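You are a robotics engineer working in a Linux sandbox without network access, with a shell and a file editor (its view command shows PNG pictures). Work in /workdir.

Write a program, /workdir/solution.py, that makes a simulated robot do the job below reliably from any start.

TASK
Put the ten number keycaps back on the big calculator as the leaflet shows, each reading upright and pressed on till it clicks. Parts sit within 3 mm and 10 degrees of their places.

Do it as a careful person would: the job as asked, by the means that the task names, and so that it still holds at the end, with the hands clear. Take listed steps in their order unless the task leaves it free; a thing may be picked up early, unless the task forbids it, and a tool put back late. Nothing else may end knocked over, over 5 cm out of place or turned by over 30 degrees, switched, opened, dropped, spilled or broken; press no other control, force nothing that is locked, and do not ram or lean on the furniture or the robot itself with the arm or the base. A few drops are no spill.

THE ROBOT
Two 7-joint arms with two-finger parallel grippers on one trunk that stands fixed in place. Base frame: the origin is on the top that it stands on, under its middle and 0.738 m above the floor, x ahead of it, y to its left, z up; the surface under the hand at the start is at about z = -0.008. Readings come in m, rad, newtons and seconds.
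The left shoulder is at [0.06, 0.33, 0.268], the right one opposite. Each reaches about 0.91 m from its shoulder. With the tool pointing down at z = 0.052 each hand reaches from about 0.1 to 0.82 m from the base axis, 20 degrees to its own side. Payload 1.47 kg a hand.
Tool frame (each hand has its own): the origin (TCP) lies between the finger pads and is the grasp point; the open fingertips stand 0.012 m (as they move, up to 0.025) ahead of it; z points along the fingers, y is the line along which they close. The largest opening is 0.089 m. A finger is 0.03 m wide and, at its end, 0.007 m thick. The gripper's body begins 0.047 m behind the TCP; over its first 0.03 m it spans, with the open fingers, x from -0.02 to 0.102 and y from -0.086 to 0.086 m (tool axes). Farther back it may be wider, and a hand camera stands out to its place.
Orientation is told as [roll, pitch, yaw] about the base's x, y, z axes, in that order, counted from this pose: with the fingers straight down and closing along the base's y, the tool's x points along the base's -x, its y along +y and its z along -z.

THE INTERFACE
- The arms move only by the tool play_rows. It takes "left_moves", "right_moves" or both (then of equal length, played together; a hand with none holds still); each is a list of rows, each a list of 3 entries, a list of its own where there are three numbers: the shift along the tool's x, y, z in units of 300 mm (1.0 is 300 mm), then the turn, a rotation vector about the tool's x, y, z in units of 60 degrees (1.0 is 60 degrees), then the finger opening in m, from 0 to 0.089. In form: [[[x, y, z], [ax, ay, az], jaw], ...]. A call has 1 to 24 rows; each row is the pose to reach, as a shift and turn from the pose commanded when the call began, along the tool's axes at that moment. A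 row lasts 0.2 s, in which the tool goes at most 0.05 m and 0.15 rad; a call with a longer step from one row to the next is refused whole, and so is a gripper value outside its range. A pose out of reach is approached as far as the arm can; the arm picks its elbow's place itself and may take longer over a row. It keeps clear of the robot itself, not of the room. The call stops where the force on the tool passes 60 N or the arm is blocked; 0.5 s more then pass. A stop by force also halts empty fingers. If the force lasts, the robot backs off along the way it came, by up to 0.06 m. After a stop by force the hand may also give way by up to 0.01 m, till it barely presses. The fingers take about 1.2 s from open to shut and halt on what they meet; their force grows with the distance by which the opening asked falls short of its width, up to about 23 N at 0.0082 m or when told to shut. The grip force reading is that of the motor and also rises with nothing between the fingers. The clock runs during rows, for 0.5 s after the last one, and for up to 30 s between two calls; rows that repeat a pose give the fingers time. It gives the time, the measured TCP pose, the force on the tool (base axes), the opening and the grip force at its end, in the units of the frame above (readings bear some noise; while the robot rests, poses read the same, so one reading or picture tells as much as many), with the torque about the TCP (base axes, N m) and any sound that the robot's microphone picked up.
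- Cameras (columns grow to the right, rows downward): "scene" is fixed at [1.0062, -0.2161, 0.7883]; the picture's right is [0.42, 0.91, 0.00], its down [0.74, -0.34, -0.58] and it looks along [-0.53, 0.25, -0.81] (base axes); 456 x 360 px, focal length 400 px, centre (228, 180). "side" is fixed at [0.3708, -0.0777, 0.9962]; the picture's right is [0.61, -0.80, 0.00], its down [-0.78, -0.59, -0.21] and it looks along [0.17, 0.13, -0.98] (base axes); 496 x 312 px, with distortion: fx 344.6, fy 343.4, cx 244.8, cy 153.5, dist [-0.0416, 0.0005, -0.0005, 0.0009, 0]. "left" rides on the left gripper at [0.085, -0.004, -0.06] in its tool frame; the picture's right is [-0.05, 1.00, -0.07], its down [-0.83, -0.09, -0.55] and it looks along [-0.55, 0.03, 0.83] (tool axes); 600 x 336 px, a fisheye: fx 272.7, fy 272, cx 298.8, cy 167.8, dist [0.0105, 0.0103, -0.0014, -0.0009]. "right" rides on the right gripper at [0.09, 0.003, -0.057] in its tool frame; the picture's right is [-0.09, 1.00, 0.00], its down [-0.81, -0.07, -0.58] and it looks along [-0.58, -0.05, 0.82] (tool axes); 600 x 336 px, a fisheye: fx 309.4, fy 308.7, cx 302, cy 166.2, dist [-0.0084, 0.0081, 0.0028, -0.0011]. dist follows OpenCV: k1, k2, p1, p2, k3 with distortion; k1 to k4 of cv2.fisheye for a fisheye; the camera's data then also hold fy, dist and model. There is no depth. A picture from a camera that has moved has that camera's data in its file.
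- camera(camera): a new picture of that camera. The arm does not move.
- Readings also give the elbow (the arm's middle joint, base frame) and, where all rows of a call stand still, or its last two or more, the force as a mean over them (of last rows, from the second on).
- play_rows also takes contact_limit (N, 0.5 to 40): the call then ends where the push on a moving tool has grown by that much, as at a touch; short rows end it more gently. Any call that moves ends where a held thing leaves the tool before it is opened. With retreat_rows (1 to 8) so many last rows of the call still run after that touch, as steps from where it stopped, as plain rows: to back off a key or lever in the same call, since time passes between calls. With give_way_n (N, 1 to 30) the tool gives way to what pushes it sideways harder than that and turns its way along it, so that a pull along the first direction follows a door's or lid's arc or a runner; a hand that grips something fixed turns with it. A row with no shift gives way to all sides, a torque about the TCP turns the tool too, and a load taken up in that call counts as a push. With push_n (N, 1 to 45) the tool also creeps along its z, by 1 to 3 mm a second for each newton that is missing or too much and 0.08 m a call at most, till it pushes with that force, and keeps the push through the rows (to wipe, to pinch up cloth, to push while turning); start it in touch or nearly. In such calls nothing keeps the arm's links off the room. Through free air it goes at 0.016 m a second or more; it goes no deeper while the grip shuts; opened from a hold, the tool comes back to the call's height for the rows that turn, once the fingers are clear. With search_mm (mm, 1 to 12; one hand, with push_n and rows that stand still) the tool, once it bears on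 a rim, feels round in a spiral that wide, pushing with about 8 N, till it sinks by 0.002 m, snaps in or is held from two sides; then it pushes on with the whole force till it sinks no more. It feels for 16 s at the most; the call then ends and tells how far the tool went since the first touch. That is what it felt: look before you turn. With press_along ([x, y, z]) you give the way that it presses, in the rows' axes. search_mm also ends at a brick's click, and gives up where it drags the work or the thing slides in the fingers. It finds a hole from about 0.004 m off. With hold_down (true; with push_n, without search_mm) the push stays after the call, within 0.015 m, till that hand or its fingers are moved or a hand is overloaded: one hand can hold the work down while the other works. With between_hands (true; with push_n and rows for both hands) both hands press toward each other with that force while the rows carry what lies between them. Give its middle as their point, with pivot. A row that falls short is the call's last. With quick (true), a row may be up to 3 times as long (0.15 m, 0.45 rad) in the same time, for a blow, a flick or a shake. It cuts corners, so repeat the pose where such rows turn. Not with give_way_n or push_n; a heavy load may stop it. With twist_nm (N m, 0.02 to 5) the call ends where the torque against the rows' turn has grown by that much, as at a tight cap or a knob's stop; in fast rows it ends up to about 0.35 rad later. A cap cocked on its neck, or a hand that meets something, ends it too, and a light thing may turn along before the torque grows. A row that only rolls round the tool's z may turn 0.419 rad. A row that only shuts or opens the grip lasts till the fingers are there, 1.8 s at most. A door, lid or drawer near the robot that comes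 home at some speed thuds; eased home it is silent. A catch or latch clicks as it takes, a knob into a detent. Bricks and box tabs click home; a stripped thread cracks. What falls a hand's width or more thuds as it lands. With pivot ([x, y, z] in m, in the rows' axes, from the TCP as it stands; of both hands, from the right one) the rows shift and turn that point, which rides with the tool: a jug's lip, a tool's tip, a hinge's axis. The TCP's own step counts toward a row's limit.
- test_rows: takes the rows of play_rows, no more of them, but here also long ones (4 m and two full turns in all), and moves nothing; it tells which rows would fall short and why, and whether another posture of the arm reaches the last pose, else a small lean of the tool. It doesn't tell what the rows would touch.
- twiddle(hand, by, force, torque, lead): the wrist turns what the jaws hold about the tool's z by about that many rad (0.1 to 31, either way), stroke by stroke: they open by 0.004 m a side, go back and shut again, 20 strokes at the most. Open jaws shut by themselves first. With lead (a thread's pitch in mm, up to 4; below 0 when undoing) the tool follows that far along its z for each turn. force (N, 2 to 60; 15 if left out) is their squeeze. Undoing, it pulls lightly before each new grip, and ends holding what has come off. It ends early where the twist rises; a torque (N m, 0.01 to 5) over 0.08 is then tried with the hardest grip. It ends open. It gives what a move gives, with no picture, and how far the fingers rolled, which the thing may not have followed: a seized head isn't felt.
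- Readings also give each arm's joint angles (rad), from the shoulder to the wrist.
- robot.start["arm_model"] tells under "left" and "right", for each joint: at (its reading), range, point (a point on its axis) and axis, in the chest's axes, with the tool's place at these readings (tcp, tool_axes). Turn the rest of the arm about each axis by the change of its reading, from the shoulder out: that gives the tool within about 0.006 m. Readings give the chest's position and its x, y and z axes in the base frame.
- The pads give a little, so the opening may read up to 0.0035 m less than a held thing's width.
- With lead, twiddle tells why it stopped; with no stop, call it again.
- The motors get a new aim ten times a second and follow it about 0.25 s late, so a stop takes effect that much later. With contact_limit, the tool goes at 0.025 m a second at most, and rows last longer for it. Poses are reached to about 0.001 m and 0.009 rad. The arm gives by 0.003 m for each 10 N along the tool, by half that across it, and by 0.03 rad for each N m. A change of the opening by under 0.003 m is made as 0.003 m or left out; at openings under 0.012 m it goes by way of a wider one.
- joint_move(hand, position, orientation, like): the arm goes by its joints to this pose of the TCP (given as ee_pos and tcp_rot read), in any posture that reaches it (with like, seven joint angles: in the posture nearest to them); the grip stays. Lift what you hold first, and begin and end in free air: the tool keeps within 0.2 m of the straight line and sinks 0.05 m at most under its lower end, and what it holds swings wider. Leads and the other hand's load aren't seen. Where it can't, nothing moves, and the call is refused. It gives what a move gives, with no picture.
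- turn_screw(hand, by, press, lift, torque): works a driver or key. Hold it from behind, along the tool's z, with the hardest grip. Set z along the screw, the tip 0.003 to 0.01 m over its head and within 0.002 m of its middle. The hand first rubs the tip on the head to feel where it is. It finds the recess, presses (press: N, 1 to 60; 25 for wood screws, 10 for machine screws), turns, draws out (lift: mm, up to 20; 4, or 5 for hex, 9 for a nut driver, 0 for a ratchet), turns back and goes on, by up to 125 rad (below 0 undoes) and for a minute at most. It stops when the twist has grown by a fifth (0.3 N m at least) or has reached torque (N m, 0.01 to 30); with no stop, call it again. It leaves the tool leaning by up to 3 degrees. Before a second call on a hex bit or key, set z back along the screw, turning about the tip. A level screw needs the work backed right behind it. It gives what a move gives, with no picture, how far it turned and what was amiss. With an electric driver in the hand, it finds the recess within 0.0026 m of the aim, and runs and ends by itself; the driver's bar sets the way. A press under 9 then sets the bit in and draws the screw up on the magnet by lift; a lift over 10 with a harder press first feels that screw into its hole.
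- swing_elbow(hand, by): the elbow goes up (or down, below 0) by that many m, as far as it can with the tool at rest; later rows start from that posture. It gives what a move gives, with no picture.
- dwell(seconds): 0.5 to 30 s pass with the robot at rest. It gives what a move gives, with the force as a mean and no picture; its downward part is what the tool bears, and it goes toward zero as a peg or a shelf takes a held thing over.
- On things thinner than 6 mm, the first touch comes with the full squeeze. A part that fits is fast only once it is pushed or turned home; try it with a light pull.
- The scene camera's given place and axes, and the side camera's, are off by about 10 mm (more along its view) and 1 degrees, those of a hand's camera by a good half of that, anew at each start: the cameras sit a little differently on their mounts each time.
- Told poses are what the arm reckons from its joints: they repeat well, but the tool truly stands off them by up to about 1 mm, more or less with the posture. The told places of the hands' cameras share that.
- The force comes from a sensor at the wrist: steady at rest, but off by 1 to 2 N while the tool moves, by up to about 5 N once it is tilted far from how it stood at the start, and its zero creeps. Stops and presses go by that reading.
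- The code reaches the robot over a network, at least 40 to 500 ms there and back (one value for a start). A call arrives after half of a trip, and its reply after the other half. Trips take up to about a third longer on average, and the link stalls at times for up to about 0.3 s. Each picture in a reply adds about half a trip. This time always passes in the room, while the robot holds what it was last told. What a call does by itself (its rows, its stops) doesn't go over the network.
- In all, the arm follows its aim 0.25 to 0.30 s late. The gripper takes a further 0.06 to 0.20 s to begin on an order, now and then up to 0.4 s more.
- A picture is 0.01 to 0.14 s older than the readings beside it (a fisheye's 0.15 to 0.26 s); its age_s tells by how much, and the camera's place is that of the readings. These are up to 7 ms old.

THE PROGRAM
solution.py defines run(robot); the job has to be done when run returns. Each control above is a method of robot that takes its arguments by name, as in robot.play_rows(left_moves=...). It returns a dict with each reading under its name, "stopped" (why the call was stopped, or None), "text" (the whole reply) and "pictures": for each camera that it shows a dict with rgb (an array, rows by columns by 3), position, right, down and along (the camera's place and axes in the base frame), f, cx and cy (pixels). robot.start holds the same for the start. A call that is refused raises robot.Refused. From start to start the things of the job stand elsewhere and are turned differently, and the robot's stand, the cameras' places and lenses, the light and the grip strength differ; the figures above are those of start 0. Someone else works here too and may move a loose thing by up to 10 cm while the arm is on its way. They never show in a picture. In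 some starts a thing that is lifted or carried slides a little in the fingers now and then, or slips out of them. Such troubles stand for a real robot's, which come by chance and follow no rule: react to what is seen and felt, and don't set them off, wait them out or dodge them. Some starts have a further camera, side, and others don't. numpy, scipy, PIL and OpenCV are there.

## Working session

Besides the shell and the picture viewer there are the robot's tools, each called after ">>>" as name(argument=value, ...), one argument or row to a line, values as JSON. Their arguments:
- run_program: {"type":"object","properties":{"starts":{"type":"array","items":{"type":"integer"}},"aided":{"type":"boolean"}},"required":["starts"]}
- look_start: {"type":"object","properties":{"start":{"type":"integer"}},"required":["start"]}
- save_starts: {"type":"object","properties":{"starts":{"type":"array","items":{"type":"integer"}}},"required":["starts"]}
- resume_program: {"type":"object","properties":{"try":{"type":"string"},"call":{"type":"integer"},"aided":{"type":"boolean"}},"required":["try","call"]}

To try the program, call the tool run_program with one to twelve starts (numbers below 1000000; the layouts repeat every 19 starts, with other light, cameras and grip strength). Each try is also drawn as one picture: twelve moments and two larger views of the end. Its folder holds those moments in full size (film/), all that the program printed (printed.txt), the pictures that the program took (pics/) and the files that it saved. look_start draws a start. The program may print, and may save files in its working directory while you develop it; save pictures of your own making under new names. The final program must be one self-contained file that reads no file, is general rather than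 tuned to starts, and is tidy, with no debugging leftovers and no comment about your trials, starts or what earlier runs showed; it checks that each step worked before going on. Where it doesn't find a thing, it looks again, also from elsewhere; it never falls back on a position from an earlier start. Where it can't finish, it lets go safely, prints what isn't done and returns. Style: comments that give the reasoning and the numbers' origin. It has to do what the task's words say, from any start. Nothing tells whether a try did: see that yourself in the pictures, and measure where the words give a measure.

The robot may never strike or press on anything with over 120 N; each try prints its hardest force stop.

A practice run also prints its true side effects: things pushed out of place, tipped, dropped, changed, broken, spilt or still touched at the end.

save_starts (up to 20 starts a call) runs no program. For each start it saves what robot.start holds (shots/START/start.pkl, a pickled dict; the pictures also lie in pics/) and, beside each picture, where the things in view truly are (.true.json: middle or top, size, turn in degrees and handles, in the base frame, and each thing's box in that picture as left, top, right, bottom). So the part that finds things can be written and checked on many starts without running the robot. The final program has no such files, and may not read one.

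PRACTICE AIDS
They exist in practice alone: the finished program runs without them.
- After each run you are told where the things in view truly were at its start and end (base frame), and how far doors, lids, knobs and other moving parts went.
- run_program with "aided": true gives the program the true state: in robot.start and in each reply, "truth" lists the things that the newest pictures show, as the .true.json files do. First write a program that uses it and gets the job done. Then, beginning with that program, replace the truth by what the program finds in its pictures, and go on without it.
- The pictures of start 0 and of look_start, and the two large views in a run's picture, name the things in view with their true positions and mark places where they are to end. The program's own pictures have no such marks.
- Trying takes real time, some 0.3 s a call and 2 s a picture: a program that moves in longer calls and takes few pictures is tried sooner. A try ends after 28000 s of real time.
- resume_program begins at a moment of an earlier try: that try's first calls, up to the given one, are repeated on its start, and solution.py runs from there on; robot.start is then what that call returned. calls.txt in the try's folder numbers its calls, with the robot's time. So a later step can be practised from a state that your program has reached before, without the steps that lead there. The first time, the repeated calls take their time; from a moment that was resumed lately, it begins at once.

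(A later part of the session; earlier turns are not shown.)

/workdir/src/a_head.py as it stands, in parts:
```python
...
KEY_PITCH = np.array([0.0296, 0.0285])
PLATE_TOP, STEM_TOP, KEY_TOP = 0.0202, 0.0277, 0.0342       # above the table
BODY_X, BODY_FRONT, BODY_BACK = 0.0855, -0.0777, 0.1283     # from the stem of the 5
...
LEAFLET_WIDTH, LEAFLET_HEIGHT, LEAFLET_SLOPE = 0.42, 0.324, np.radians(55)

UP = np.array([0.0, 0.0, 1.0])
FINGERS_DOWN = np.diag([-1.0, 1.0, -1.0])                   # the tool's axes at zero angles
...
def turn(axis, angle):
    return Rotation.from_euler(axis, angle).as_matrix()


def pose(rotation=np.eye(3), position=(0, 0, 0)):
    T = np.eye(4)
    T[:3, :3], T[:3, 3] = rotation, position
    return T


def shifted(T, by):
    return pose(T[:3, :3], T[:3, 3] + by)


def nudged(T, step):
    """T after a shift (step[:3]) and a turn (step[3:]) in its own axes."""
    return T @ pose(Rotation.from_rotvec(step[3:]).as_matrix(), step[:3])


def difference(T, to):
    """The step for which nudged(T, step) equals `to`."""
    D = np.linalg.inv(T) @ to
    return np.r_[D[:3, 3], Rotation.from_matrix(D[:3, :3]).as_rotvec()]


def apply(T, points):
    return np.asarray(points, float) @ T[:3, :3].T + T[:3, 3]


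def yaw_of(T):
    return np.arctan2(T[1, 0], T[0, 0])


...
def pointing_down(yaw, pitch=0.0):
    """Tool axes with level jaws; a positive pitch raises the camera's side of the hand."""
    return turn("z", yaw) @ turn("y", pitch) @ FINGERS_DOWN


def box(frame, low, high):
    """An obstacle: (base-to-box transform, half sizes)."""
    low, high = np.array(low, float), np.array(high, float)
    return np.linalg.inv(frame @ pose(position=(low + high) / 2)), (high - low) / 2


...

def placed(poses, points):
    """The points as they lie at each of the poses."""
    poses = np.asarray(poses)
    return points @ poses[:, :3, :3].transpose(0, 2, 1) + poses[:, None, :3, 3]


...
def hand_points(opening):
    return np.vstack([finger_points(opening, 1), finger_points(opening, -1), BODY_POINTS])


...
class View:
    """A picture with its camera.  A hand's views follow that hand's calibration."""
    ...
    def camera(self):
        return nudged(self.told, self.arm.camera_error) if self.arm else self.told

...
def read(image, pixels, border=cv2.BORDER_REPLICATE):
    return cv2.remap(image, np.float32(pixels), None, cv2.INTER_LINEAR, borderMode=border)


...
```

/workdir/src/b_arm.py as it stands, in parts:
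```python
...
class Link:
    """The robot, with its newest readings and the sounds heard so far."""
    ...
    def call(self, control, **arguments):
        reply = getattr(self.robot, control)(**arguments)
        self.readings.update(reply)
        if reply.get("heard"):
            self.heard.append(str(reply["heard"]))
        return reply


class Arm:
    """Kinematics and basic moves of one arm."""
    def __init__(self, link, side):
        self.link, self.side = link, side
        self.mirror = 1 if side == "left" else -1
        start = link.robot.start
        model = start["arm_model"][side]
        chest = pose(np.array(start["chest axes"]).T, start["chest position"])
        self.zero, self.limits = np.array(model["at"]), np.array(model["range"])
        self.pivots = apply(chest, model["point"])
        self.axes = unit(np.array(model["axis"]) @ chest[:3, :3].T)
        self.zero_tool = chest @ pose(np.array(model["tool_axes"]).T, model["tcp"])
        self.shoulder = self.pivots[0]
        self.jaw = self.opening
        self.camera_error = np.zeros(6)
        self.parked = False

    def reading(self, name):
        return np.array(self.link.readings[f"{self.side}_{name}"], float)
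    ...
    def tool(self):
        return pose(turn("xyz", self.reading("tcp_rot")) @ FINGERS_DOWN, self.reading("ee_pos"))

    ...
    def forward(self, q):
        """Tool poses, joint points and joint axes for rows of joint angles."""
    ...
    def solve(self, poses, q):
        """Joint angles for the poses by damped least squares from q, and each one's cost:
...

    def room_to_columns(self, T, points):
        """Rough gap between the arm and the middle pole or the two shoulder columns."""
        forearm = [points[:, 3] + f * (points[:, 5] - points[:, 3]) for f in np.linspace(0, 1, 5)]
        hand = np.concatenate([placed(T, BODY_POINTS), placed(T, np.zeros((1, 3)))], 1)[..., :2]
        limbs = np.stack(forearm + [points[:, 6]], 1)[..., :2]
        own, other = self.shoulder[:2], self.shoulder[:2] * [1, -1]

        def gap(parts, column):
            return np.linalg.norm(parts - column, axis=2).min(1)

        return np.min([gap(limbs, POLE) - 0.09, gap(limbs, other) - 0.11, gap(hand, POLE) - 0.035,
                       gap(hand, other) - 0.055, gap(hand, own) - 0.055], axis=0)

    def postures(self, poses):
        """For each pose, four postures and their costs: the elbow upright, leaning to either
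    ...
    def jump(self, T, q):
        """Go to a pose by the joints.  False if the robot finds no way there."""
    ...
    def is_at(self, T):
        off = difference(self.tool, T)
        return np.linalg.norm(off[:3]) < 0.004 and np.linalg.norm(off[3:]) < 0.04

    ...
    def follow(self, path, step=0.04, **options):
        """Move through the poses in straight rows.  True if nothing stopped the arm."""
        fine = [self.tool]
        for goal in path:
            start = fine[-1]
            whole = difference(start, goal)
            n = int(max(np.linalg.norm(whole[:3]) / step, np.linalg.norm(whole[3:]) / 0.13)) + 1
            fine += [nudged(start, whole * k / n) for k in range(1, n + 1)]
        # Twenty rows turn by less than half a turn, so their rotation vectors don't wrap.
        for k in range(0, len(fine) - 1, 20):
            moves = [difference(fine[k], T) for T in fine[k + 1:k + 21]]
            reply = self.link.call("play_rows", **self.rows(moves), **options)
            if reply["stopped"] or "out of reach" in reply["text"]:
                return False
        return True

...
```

View /workdir/v/s.png

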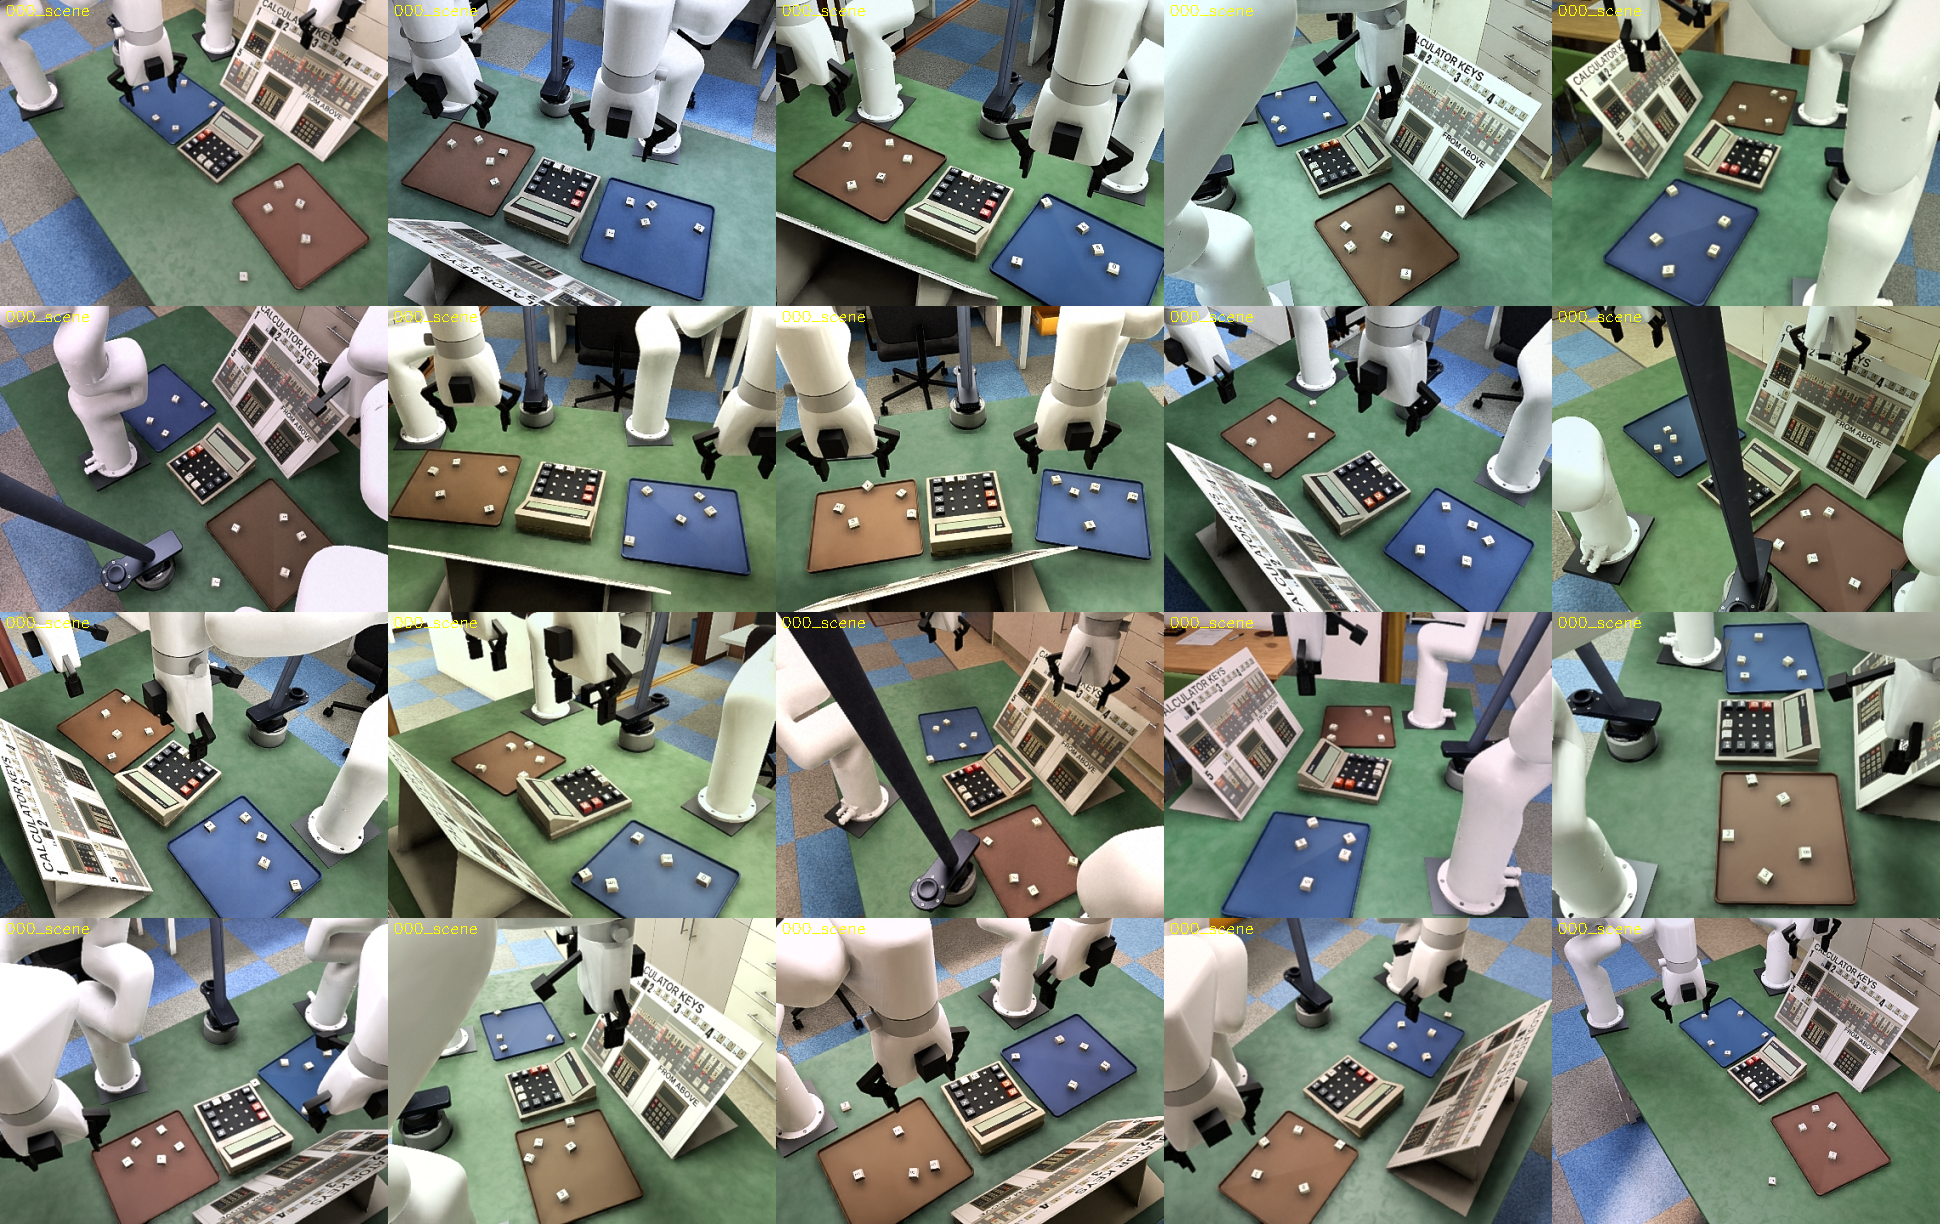

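View /workdir/v/s2.png

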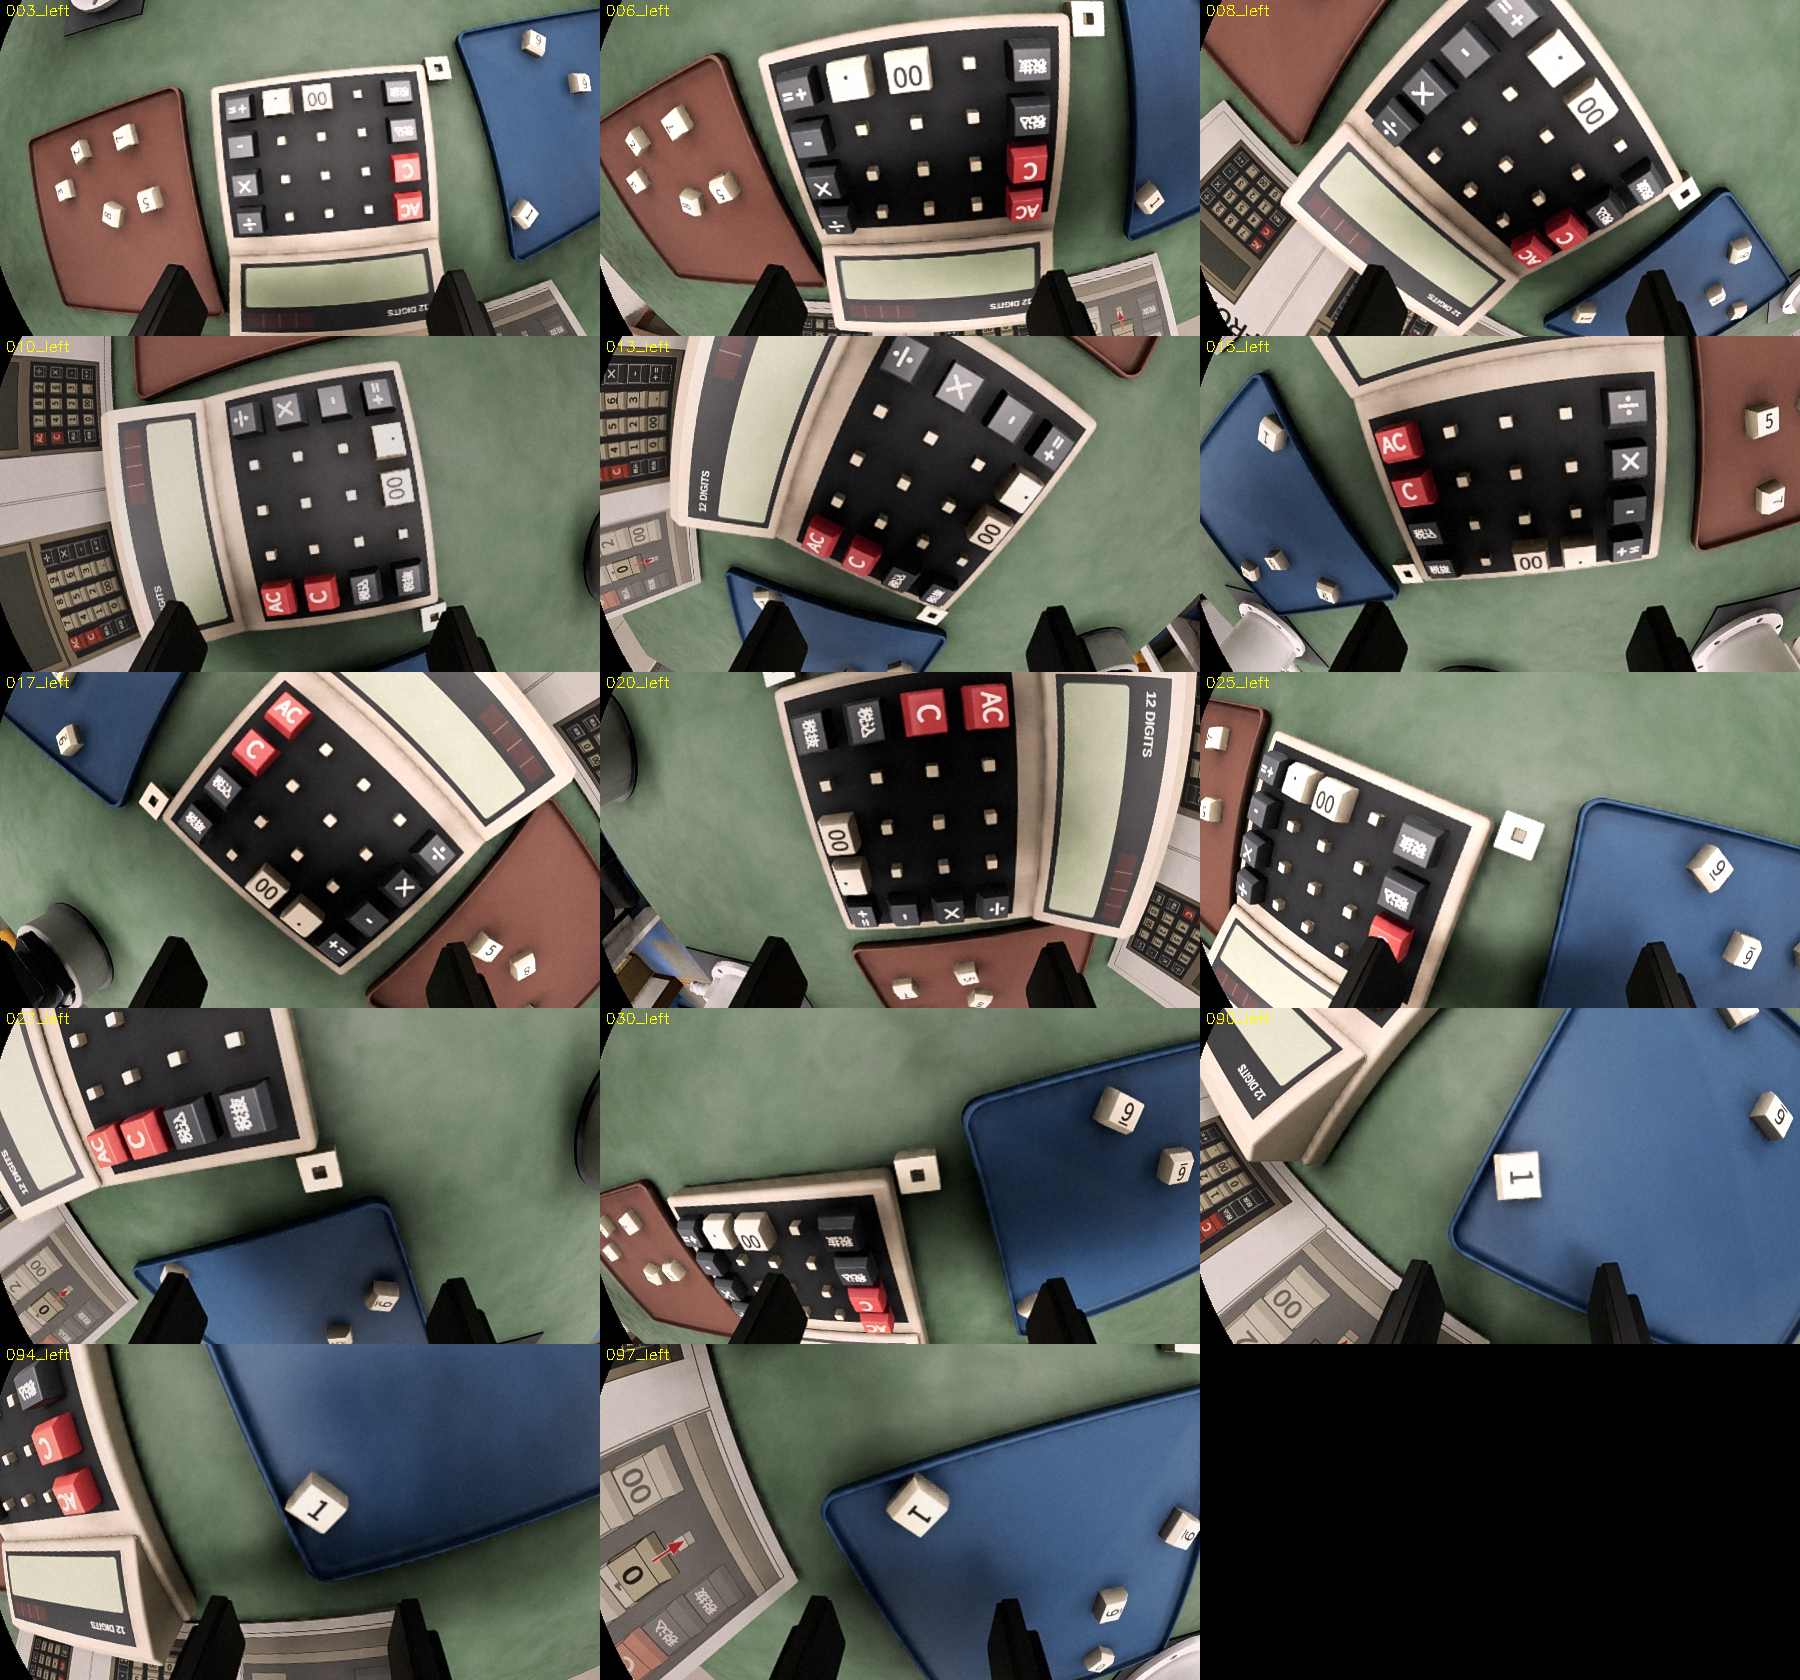

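```bash
cd /workdir && cat t2.py | head -60 && python3 - <<'E'
import pickle,numpy as np
L=pickle.load(open('runs/004_start15/log.pkl','rb'))
print(len(L),{k:(v if k not in('rgb','truth') else '..') for k,v in L[0].items()})
print(np.load('x15.npy'))
d=pickle.load(open('shots/3/start.pkl','rb'))
print({k:v for k,v in d.items() if k not in('pictures','text','truth')})
for c in d['pictures']: print(c,{k:v for k,v in d['pictures'][c].items() if k!='rgb'})
for s in range(20):
    d=pickle.load(open(f'shots/{s}/start.pkl','rb'))
    print(s,[(d['pictures'][c]['f'],d['pictures'][c].get('model'),d['pictures'][c]['rgb'].shape[:2]) for c in ('left','right')])
E
```

```text
from geo import *; from sheet import sheet
from scipy.optimize import least_squares
from scipy import ndimage as ndi
L=pickle.load(open('runs/004_start15/log.pkl','rb'))
G=np.array([(c,r) for r in (3,2,1) for c in (-1,0,1)]+[(-1,0)],float)
def stems(c): # x,y,z,yaw,px,py
    return np.array(c[:3])+np.c_[G[:,0]*c[4],(G[:,1]-1.5)*c[5],0*G[:,0]]@Rz(c[3]).T
def fix(p,e):
    M=np.array([p['right'],p['down'],p['along']]).T; q=dict(p)
    q['position']=p['position']+M@e[:3]; M=M@Rot.from_rotvec(e[3:6]).as_matrix()
    q['right'],q['down'],q['along']=M.T
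    if len(e)>6: q['f']=p['f']*(1+e[6]);q['fy']=p['fy']*(1+e[6])
    return q
def blob(p,uv,r=11):
    g=p['rgb'].astype(np.float32).mean(-1)
    for it in range(2):
        u,v=np.round(uv).astype(int); w=g[v-r:v+r+1,u-r:u+r+1]
        bg=np.percentile(w,30); top=w[r-6:r+7,r-6:r+7].max()
        m=np.clip((w-bg-.12*(top-bg))/(.2*(top-bg)),0,1)
        lab,n=ndi.label(m>0); cs=np.array(ndi.center_of_mass(m,lab,range(1,n+1)))
        k=np.argmin(np.linalg.norm(cs-r,axis=1)); uv=np.array([u,v])+cs[k][::-1]-r
    return uv
C=np.array([0.328,-0.073,0.033])+Rz(np.radians(-84))@[0,-0.039,0]
c0=np.r_[C,np.radians(-84),.0278,.0266]
if __name__=='__main__':
  x=np.r_[c0,np.zeros(6)]
  P=L[:8]
  for it in range(4):
    if it==3: x=np.r_[x,0]
    obs=[np.array([blob(p,uv) for uv in project(fix(p,x[6:]),stems(x[:6]))]) for p in P]
    f=lambda x:np.concatenate([(project(fix(p,x[6:]),stems(x[:6]))-o).ravel() for p,o in zip(P,obs)])
    s=least_squares(f,x,loss='soft_l1',x_scale=1e-3); x=s.x
    r=f(x).reshape(8,10,2)
    if it>1: print(np.round(x*1000,2),r.std(),'\n',np.round(r.mean(1),2).T,np.round(r.std(1).mean(-1),2))
    if it==2: np.save('x15.npy',x)
  x=np.load('x15.npy');R=Rz(x[3])
  print(R.T@(x[:3]-[0.328,-0.073,-.002]))
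  # height of legends by photo-consistency
  for name,(cx,cy) in dict(z00=(0,0),C=(-2,2),X=(2,2),AC=(-2,3),pe=(2,0)).items():
    best=[]
    for dz in np.arange(0.004,0.02,.00025):
        ims=np.array([rect(fix(p,x[6:]),x[:3]+R@[cx*x[4],(cy-1.5)*x[5]+.002,dz],R[:,0],R[:,1],.014,.012,.0003).mean(-1) for p in P])
        ims-=ims.mean((1,2),keepdims=True); ims/=ims.std((1,2),keepdims=True)
        best.append((ims.mean(0).std(),dz))
    print(name,max(best))
  dz=max(best)[1]
  ims=[np.median([rect(fix(p,x[6:]),x[:3]+[0,0,z],R[:,0],R[:,1],.16,.12,.0002) for p in P],0).astype(np.uint8) for z in (dz,)]
  ims.append(np.vstack([np.hstack([rect(fix(p,x[6:]),c,Rz(np.radians(y))[:,0],Rz(np.radians(y))[:,1],.03,.03,.0001) for p in PP]) for PP,c,y in ((L[8:11],[.218,.017,.011],-83),(L[17:20],[.343,.104,.0145],50))]))
  sheet(ims,'v/a.png',2)
20 {'position': array([ 0.2856, -0.0716,  0.2389]), 'right': array([ 0.0073,  0.999 , -0.0441]), 'down': array([ 0.9996, -0.0062,  0.025 ]), 'along': array([ 0.0247, -0.0443, -0.9988]), 'f': 286.1, 'cx': 318.0, 'cy': 157.9, 'fy': 285.4, 'dist': array([-0.0083,  0.0348,  0.0031, -0.0009]), 'model': 'fisheye', 'age_s': 0.207, 'rgb': '..', 'tcp': (array([ 0.3435, -0.0765,  0.1445]), array([[-9.00435847e-01, -4.13004955e-03, -4.34969227e-01],
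       [-4.50221675e-03,  9.99989850e-01, -1.74840592e-04],
       [ 4.34965534e-01,  1.80089300e-03, -9.00445301e-01]])), 'tag': 'cal', 'truth': '..', 'hand': 'left', 'q': [0.447, 0.44, 0.435, 1.754, 0.166, 1.286, -2.339], 'w': 0.0887}
[ 0.28850173 -0.07629191  0.02300801 -1.46598639  0.02970249  0.02866068
  0.00275116 -0.00418982  0.00805568 -0.01671978 -0.00750234 -0.01145273]
{'stopped': None, 'time_s': 0.0, 'left_ee_pos': [0.369, 0.1292, 0.3271], 'left_tcp_rot': [-0.002, -0.002, -0.004], 'left_ft_force': [0.0, 0.0, 0.0], 'left_ft_torque': [0.0, 0.0, 0.0], 'left_grip_width': 0.0889, 'left_grasp_force': 0.0, 'left_joint angles': [0.764, -0.382, -0.154, 2.129, -0.058, 1.388, -2.513], 'left_elbow': [0.0219, 0.378, 0.5592], 'right_ee_pos': [0.3661, -0.1382, 0.3125], 'right_tcp_rot': [-0.002, -0.002, 0.002], 'right_ft_force': [0.0, 0.0, 0.0], 'right_ft_torque': [0.0, 0.0, 0.0], 'right_grip_width': 0.0889, 'right_grasp_force': 0.0, 'right_joint angles': [1.031, -0.438, -0.382, 2.189, -0.164, 1.367, -2.426], 'right_elbow': [0.036, -0.4089, 0.5542], 'chest position': [0.0, -0.0001, 0.268], 'chest axes': [[1.0, 0.0, 0.0], [0.0, 1.0, 0.0], [0.0, 0.0, 1.0]], 'arm_model': {'left': {'at': [0.76445, -0.3817, -0.15446, 2.12983, -0.05777, 1.38684, -2.51327], 'range': [[-3.05433, 3.05433], [-2.02458, 2.05949], [-3.05433, 3.05433], [-0.05236, 3.15905], [-3.05433, 3.05433], [-1.65806, 3.10669], [-3.05433, 3.05433]], 'point': [[0.06, 0.33, 0.0], [0.06, 0.33, 0.0], [-0.0188, 0.4055, 0.272], [0.0216, 0.378, 0.2913], [0.3074, 0.1746, 0.3056], [0.3074, 0.1746, 0.3056], [0.369, 0.1295, 0.2088]], 'axis': [[0.0, 0.0, -1.0], [0.6921, 0.7218, 0.0], [0.2688, -0.2577, -0.9281], [0.5808, 0.812, -0.0573], [-0.794, 0.5806, 0.1803], [0.5902, 0.8073, -0.0005], [-0.0018, 0.0019, 1.0]], 'slides': [False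, False, False, False, False, False, False], 'tcp': [0.3692, 0.1293, 0.059], 'tool_axes': [[-1.0, 0.0031, -0.0018], [0.0031, 1.0, -0.0019], [0.0018, -0.0019, -1.0]]}, 'right': {'at': [1.03201, -0.43755, -0.38188, 2.18777, -0.16389, 1.36624, -2.42688], 'range': [[-3.05433, 3.05433], [-2.02458, 2.05949], [-3.05433, 3.05433], [-0.05236, 3.15905], [-3.05433, 3.05433], [-1.65806, 3.10669], [-3.05433, 3.05433]], 'point': [[0.06, -0.33, 0.0], [0.06, -0.33, 0.0], [-0.0037, -0.4366, 0.2654], [0.0357, -0.4087, 0.2861], [0.3086, -0.1877, 0.2913], [0.3086, -0.1877, 0.2913], [0.366, -0.138, 0.1943]], 'axis': [[0.0, 0.0, 1.0], [-0.8583, 0.5131, 0.0], [-0.2174, -0.3637, 0.9058], [-0.6233, 0.7658, 0.1579], [0.7384, 0.6429, -0.2034], [-0.657, 0.7539, -0.0019], [0.001, -0.0016, -1.0]], 'slides': [False, False, False, False, False, False, False], 'tcp': [0.3661, -0.1382, 0.0445], 'tool_axes': [[-1.0, -0.0021, -0.001], [-0.0021, 1.0, -0.0016], [0.001, -0.0016, -1.0]]}}}
scene {'position': array([ 0.1679, -0.6606,  0.6929]), 'right': array([ 0.95  , -0.3122,  0.    ]), 'down': array([-0.2159, -0.6569, -0.7224]), 'along': array([ 0.2255,  0.6863, -0.6914]), 'f': 437.8, 'cx': 228.0, 'cy': 180.0, 'age_s': 0.12}
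right {'position': array([ 0.2763, -0.1351,  0.3754]), 'right': array([-0.0343,  0.9989,  0.0307]), 'down': array([0.8788, 0.0155, 0.4769]), 'along': array([ 0.4759,  0.0433, -0.8785]), 'f': 286.4, 'cx': 297.7, 'cy': 174.5, 'fy': 285.7, 'dist': array([ 0.0271,  0.021 ,  0.0026, -0.0011]), 'model': 'fisheye', 'age_s': 0.223}
left {'position': array([0.2842, 0.1345, 0.3868]), 'right': array([-0.0078,  0.9992, -0.0401]), 'down': array([0.8448, 0.028 , 0.5342]), 'along': array([ 0.5349, -0.0297, -0.8444]), 'f': 284.0, 'cx': 290.2, 'cy': 169.0, 'fy': 283.4, 'dist': array([-0.0375,  0.0347,  0.0026, -0.0007]), 'model': 'fisheye', 'age_s': 0.252}
side {'position': array([-0.0993,  0.0685,  0.9579]), 'right': array([-0.1922, -0.9814,  0.    ]), 'down': array([-0.9223,  0.1807, -0.3416]), 'along': array([ 0.3352, -0.0657, -0.9399]), 'f': 362.4, 'cx': 247.1, 'cy': 155.7, 'fy': 363.7, 'dist': array([-0.049 ,  0.0079, -0.0002,  0.0001,  0.    ]), 'model': 'radial', 'age_s': 0.077}
0 [(272.7, 'fisheye', (336, 600)), (309.4, 'fisheye', (336, 600))]
1 [(276.0, 'fisheye', (336, 600)), (280.4, 'fisheye', (336, 600))]
2 [(283.3, 'fisheye', (336, 600)), (301.4, 'fisheye', (336, 600))]
3 [(284.0, 'fisheye', (336, 600)), (286.4, 'fisheye', (336, 600))]
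4 [(267.2, 'fisheye', (336, 600)), (284.8, 'fisheye', (336, 600))]
5 [(280.7, 'fisheye', (336, 600)), (284.3, 'fisheye', (336, 600))]
6 [(305.4, 'fisheye', (336, 600)), (275.0, 'fisheye', (336, 600))]
7 [(301.6, 'fisheye', (336, 600)), (305.3, 'fisheye', (336, 600))]
8 [(298.2, 'fisheye', (336, 600)), (273.6, 'fisheye', (336, 600))]
9 [(272.5, 'fisheye', (336, 600)), (300.7, 'fisheye', (336, 600))]
10 [(283.3, 'fisheye', (336, 600)), (270.7, 'fisheye', (336, 600))]
11 [(280.0, 'fisheye', (336, 600)), (285.4, 'fisheye', (336, 600))]
12 [(281.7, 'fisheye', (336, 600)), (266.9, 'fisheye', (336, 600))]
13 [(269.5, 'fisheye', (336, 600)), (310.9, 'fisheye', (336, 600))]
14 [(278.0, 'fisheye', (336, 600)), (294.4, 'fisheye', (336, 600))]
15 [(286.1, 'fisheye', (336, 600)), (296.9, 'fisheye', (336, 600))]
16 [(277.2, 'fisheye', (336, 600)), (290.5, 'fisheye', (336, 600))]
17 [(282.6, 'fisheye', (336, 600)), (279.0, 'fisheye', (336, 600))]
18 [(288.3, 'fisheye', (336, 600)), (277.0, 'fisheye', (336, 600))]
19 [(295.9, 'fisheye', (336, 600)), (285.5, 'fisheye', (336, 600))]
```

```bash
cd /workdir && sed -i 's/^UP = np.array/POLE = np.zeros(2)                                          # the mast between the two arms\nUP = np.array/' src/a_head.py && cat > /tmp/p.py <<'E'

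def run(robot):
    link=Link(robot); a=Arm(link,'right'); b=Arm(link,'left')
    def go(arm,p,yaw=0,pitch=0,tag=''):
        T=pose(pointing_down(yaw,pitch),p); q,c=arm.postures([T]); k=c[0].argmin()
        angles = Rotation.from_matrix(T[:3, :3] @ FINGERS_DOWN).as_euler("xyz")
        t0=link.readings['time_s']; q0=arm.joints
        try:
            r=link.call("joint_move", hand=arm.side, position=T[:3, 3].tolist(),orientation=angles.tolist(), like=q[0,k].tolist())
            print(tag,p,'ok',r['stopped'],round(r['time_s']-t0,2),'dq',np.abs(arm.joints-q0).max().round(2),'dev',np.abs(arm.joints-q[0,k]).max().round(3),np.round(difference(arm.tool,T)*1000,1),[l for l in r['text'].split('\n') if not l.startswith(('left','right','chest','time_s'))])
        except robot.Refused as e: print(tag,p,'REFUSED',e)
    go(b,[.21,.59,.34],2.6)
    go(a,[.55,-.36,.15],1.57,tag='beside leaflet')
    go(a,[.40,-.07,.15],1.57,tag='round the corner')
    go(a,[.60,-.34,.10],1.57,tag='through the corner')
    go(a,[.33,-.2,.03],1.57,tag='low on tray')
    go(a,[.33,.06,.035],2.0,tag='through calc')
    go(a,[.33,-.07,.1],2.0,tag='above calc')
    go(a,[.33,-.07,.06],2.0,tag='near calc')
    go(a,[.33,-.07,.05],2.0,tag='near calc')
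    go(a,[.33,-.07,.035],2.0,tag='in calc')
E
cat src/a_head.py src/b_arm.py /tmp/p.py > solution.py
```

```text
(no output)
```

>>> run_program(
  starts=[15],
  aided=true,
)

```text
start 15: the program ran to its end; ended at 18 s after 10 calls; force stops 1, the hardest at 188 N; side effects: kc tray blue was pushed out of place; picture: runs/012_start15/film.png
truly, at the start (base frame, m): big desk calculator middle [0.328, -0.073, 0.026], turned -84.0 degrees; number keycap middle [0.218, 0.017, 0.004], turned -83.0 degrees; number keycap middle [0.184, 0.123, 0.008], turned 73.0 degrees; number keycap middle [0.343, 0.104, 0.008], turned 50.0 degrees; number keycap middle [0.216, 0.181, 0.008], turned -84.0 degrees; number keycap middle [0.194, 0.254, 0.008], turned -30.0 degrees; number keycap middle [0.271, -0.263, 0.008], turned -159.0 degrees; number keycap middle [0.285, -0.332, 0.008], turned 28.0 degrees; number keycap middle [0.329, -0.235, 0.008], turned -73.0 degrees; number keycap middle [0.347, -0.285, 0.008], turned 162.0 degrees; number keycap middle [0.327, -0.362, 0.008], turned -161.0 degrees; calculator leaflet middle [0.546, -0.033, 0.13], turned -81.0 degrees; brown keycap tray middle [0.353, -0.305, 0.003], turned -80.0 degrees; blue keycap tray middle [0.251, 0.186, 0.003], turned -72.0 degrees
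truly, at the end (base frame, m): big desk calculator middle [0.298, 0.078, 0.026], turned -62.0 degrees; number keycap middle [0.189, 0.19, 0.004], turned -174.0 degrees; number keycap middle [0.219, 0.32, 0.008], turned 120.0 degrees; number keycap middle [0.32, 0.338, 0.008], turned 26.0 degrees; number keycap middle [0.209, 0.362, 0.008], turned -91.0 degrees; number keycap middle [0.194, 0.44, 0.008], turned -30.0 degrees; number keycap middle [0.271, -0.263, 0.008], turned -159.0 degrees; number keycap middle [0.285, -0.332, 0.008], turned 28.0 degrees; number keycap middle [0.329, -0.235, 0.008], turned -73.0 degrees; number keycap middle [0.347, -0.285, 0.008], turned 162.0 degrees; number keycap middle [0.327, -0.362, 0.008], turned -161.0 degrees; brown keycap tray middle [0.353, -0.305, 0.003], turned -80.0 degrees; calculator leaflet middle [0.513, 0.163, 0.13], turned -80.0 degrees; blue keycap tray middle [0.244, 0.419, 0.003], turned -72.0 degrees
 [0.21, 0.59, 0.34] ok None 3.1 dq 1.34 dev 0.057 [-0.8  0.6  0.1  0.  -3.  -3. ] []
beside leaflet [0.55, -0.36, 0.15] ok None 2.1 dq 1.12 dev 0.012 [ 0.2  0.  -0.3  1.   4.   4. ] []
round the corner [0.4, -0.07, 0.15] ok None 2.5 dq 0.7 dev 0.335 [-0.4  0.7  0.2  0.   3.   1. ] []
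through the corner [0.6, -0.34, 0.1] ok None 1.8 dq 0.64 dev 0.029 [-1.7  1.3 -0.  -2.  -0.  -3. ] []
low on tray [0.33, -0.2, 0.03] ok None 1.9 dq 0.94 dev 0.077 [-0.6  0.2  0.2 -5.  -0.  -3. ] []
through calc [0.33, 0.06, 0.035] ok stopped (right hand): the force on the tool passed its limit at 188 N (the readings are from after the stop); the commanded pose is now the measured one 1.6 dq 0.5 dev 0.133 [ -69.6    0.7    1.     8.5   -8.6 -105. ] ['stops so far: 1, the hardest at 188 N', 'stopped (right hand): the force on the tool passed its limit at 188 N (the readings are from after the stop); the commanded pose is now the measured one']
above calc [0.33, -0.07, 0.1] ok None 1.3 dq 0.34 dev 0.03 [-0.7  0.8  0.1  2.   2.  -1. ] ['stops so far: 1, the hardest at 188 N']
near calc [0.33, -0.07, 0.06] ok None 1.8 dq 0.14 dev 0.023 [-0.5 -0.2  0.2  0.   4.   0. ] ['stops so far: 1, the hardest at 188 N']
near calc [0.33, -0.07, 0.05] ok None 0.9 dq 0.03 dev 0.021 [ 0.4  0.1 -0.   2.   4.   0. ] ['stops so far: 1, the hardest at 188 N']
in calc [0.33, -0.07, 0.035] ok None 0.9 dq 0.05 dev 0.019 [-0.2 -0.5  0.3  2.   4.   0. ] ['stops so far: 1, the hardest at 188 N']
```

```bash
cd /workdir
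python3 - <<'E'
s=open('src/a_head.py').read()
a=s.index('def box(frame'); b=s.index('def placed(')
s=s[:a]+'''def box(frame, low, high, is_round=False):
    """An obstacle, square or a cylinder: (base-to-box transform, half sizes, is_round)."""
    low, high = np.array(low, float), np.array(high, float)
    return np.linalg.inv(frame @ pose(position=(low + high) / 2)), (high - low) / 2, is_round


def clearance(points, boxes, enough=0.06):
    """Least distance of each set of points (..., n, 3) from the boxes, negative inside."""
    least = np.full(np.shape(points)[:-2], enough)
    flat = np.reshape(points, (-1, 3)).T
    middle, extent = (flat.max(1) + flat.min(1)) / 2, np.ptp(flat, axis=1) / 2
    for inverse, half, is_round in boxes:
        R = inverse[:3, :3]
        if (np.abs(apply(inverse, middle)) - np.abs(R) @ extent - half).max() < enough:
            x, y, z = np.abs(R @ flat + inverse[:3, 3:])
            level = np.hypot(x, y) - half[0] if is_round else np.maximum(x - half[0], y - half[1])
            outside = np.maximum(level, z - half[2]).reshape(np.shape(points)[:-1])
            least = np.minimum(least, outside.min(-1))
    return least


'''+s[b:]
s=s.replace('''def yaw_of(T):''','''def between(start, goal, step):
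    """Poses on the straight way to the goal, at most `step` and 0.13 rad (one row) apart."""
    whole = difference(start, goal)
    n = int(max(np.linalg.norm(whole[:3]) / step, np.linalg.norm(whole[3:]) / 0.13)) + 1
    return [nudged(start, whole * k / n) for k in range(1, n + 1)]


def raised(T, height):
    return shifted(T, UP * max(0, height - T[2, 3]))


def level(x, y, z, yaw):
    return pose(turn("z", yaw), (x, y, z))


def yaw_of(T):''')
open('src/a_head.py','w').write(s)
s=open('src/b_arm.py').read()
a=s.index('            start = fine[-1]'); b=s.index('        # Twenty rows')
s=s[:a]+'            fine += between(fine[-1], goal, step)\n'+s[b:]
s=s.replace('''        self.parked = False

    def reading''','''        self.mount = np.linalg.inv(self.tool) @ View(start["pictures"][side]).told
        self.parked = False

    def reading''')
s=s.replace('''    def room_to_columns(self, T, points):
        """Rough gap between the arm and the middle pole or the two shoulder columns."""
        forearm = [points[:, 3] + f * (points[:, 5] - points[:, 3]) for f in np.linspace(0, 1, 5)]
''','''    @staticmethod
    def limb_points(points):
        """Points along the middle of the forearm and the wrist, from the joints' points."""
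        forearm = [points[:, 3] + f * (points[:, 5] - points[:, 3]) for f in np.linspace(0, 1, 7)]
        return np.stack(forearm + [points[:, 6]], 1)

    def room_on_way(self, start, goal, boxes):
        """Least gap to the boxes while all joints turn evenly from one posture to another."""
        T, points, _ = self.forward(np.linspace(start, goal, 60))
        # Forearm and wrist are about 0.1 m thick.
        return min(clearance(placed(T, hand_points(self.opening)), boxes).min(),
                   clearance(self.limb_points(points), boxes, 0.11).min() - 0.05)

    def room_to_columns(self, T, points):
        """Rough gap between the arm and the middle pole or the two shoulder columns."""
''').replace('''limbs = np.stack(forearm + [points[:, 6]], 1)[..., :2]''','''limbs = self.limb_points(points)[..., :2]''')
open('src/b_arm.py','w').write(s)
E
cat > /tmp/collect.py <<'E'

import pickle, time
OPEN=0.034
def key_place(column,row): return np.r_[KEY_PITCH*[column,row],0]
class Desk:
    def __init__(self, truth, arms):
        c=[t for t in truth if 'big desk' in t['name']][0]
        self.scale=c['size'][0]/.171; self.table=c['foot_top_z'][0]
        self.keypad=level(*c['centre'][:2],self.table,np.radians(c['yaw']))@pose(position=(0,-.0253*self.scale,0))
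        l=[t for t in truth if 'leaflet' in t['name']][0]
        self.leaflet=level(*l['centre'][:2],self.table,np.radians(l['yaw']))@pose(position=(0,-.097,0))
        self.arms=arms
    def obstacles(self):
        s=self.scale
        boxes=[box(pose(),[-2,-2,-1],[2,2,self.table])]
        for arm in self.arms:
            foot=level(*arm.shoulder[:2],0,0)
            boxes+=[box(foot,[-.05,-.05,-1],[.05,.05,.15],True),box(foot,[-.068,-.068,-1],[.068,.068,.012])]
        foot=level(*POLE,0,0)
        boxes+=[box(foot,[-.055,-.055,-1],[.055,.055,.07],True),box(foot,[-.09,-.035,.07],[.09,.035,.13])]
        boxes+=[box(self.keypad,s*np.array([-BODY_X,BODY_FRONT,0]),s*np.array([BODY_X,BODY_BACK,KEY_TOP])),box(self.keypad,s*np.array([-BODY_X,.06,0]),s*np.array([BODY_X,BODY_BACK,.058]))]
        boxes+=[box(self.leaflet@pose(turn('x',LEAFLET_SLOPE)),[-.22,0,-.01],[.22,.33,.01]),box(self.leaflet,[-.22,.07,0],[.22,.2,.1]),box(self.leaflet,[-.22,.13,0],[.22,.2,.185])]
        return boxes
class Job:
    def __init__(self,robot):
        self.link=Link(robot); self.arms=[Arm(self.link,s) for s in ('left','right')]
        self.desk=Desk(robot.start['truth'],self.arms); self.log=[]
    def park(self,arm):
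        if not arm.parked:
            T=pose(pointing_down(arm.mirror*2.6),[.21,arm.mirror*.59,.38])
            q,cost=arm.postures([T]); self.go(arm,T,q[0,cost[0].argmin()]); arm.parked=True
    def travel(self,arm,T,q):
        self.park(self.arms[arm is self.arms[0]])
        return self.go(arm,T,q)
    def go(self,arm,T,q):
        boxes=self.desk.obstacles()
        for height in (0.14,0.2,0.28,0.38):
            ends=[raised(arm.tool,height),raised(T,height)]
            (qa,qb),cost=arm.solve(ends,[arm.joints,q])
            if arm.room_on_way(qa,qb,boxes)>0.04: break
        else: print('no room',arm.room_on_way(qa,qb,boxes))
        if not arm.is_at(ends[0]) and not arm.follow(ends[:1]): print('up failed',self.link.readings['text'][-300:]); return False
        if not arm.jump(ends[1],qb): print('jump failed',arm.side,ends[1][:3,3],qb.round(2)); return False
        ok=arm.is_at(T) or arm.follow([T])
        if not ok: print('down failed',arm.side,T[:3,3],arm.joints,self.link.readings['text'][-300:])
        return ok
    def view(self,arms,point,pitch,distances,seen,tag):
        boxes=self.desk.obstacles(); options=[]
        for arm in arms:
            poses=[];extra=[]
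            for yaw,d in itertools.product(np.arange(16)*np.pi/8,distances):
                R=pointing_down(yaw,pitch)
                poses.append(pose(R,point-R@apply(arm.mount,[0,0,d]))); extra.append(20*(d-distances[0]))
            poses=np.array(poses); eyes=(poses@arm.mount)[:,:3,3]
            q,cost=arm.postures(poses)
            room=clearance(placed(poses,hand_points(arm.opening)),boxes)
            sight=clearance(point+np.linspace(.15,1,18)[:,None]*(eyes-point)[:,None],boxes)
            extra=np.array(extra)+np.where((room<.02)|(sight<.005),np.inf,0)+(1 if arm.parked else 0)
            for v in seen: extra=extra+2*np.maximum(0,poses[:,:3,1]@v.tool[:3,1]+.3)**2
            cost=cost+extra[:,None]+.1*np.abs(q-arm.joints).max(2)
            options+=[(cost[i].min(),arm,poses[i],q[i,cost[i].argmin()]) for i in range(len(poses))]
        for c,arm,T,q in sorted(options,key=lambda o:o[0])[:3]:
            if np.isfinite(c) and self.travel(arm,T,q):
                self.link.call('dwell',seconds=.5)
                r=self.link.robot.camera(camera=arm.side); p=r['pictures'][arm.side]
                self.log.append(dict(p,tool=arm.tool,side=arm.side,opening=arm.opening,tag=tag,truth=r['truth'],q=arm.joints))
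                if c>3: print(tag,arm.side,round(c,1),arm.joints)
                return View(p,arm)
        print('no view',tag)
def run(robot):
    j=Job(robot); d=j.desk
    try:
        for arm in j.arms: arm.jaw=OPEN; arm.follow([raised(arm.tool,.38)])
        caps=[t for t in robot.start['truth'] if 'number' in t['name']]
        print(len(caps))
        for arm in j.arms:
            for x in (0,-.3*arm.mirror): j.view([arm],apply(d.keypad,[x,.05,0]),.58,[.45,.4],[],'survey')
            seen=[]
            for pitch,dist in ((.58,.21),(0,.19),(0,.19),(0,.19),(.58,.26),(-.25,.2)):
                v=j.view([arm],apply(d.keypad,[0,-.014,.02]),pitch,[dist,dist+.03],seen[-2:],'cal')
                if v: seen.append(v)
        for t in caps[::-1]:
            seen=[]
            for pitch in (.58,0,0):
                now=[u for u in j.log[-1]['truth'] if 'number' in u['name']]
                v=j.view(j.arms,np.array(t['centre']),pitch,[.16,.19,.23],seen,'cap')
                if v: seen.append(v); j.log[-1]['aim']=t
    finally:
        pickle.dump(dict(start=robot.start,log=j.log),open('log.pkl','wb'))
E
cat src/a_head.py src/b_arm.py /tmp/collect.py > solution.py; cp /tmp/collect.py collect.py
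```

```text
(no output)
```

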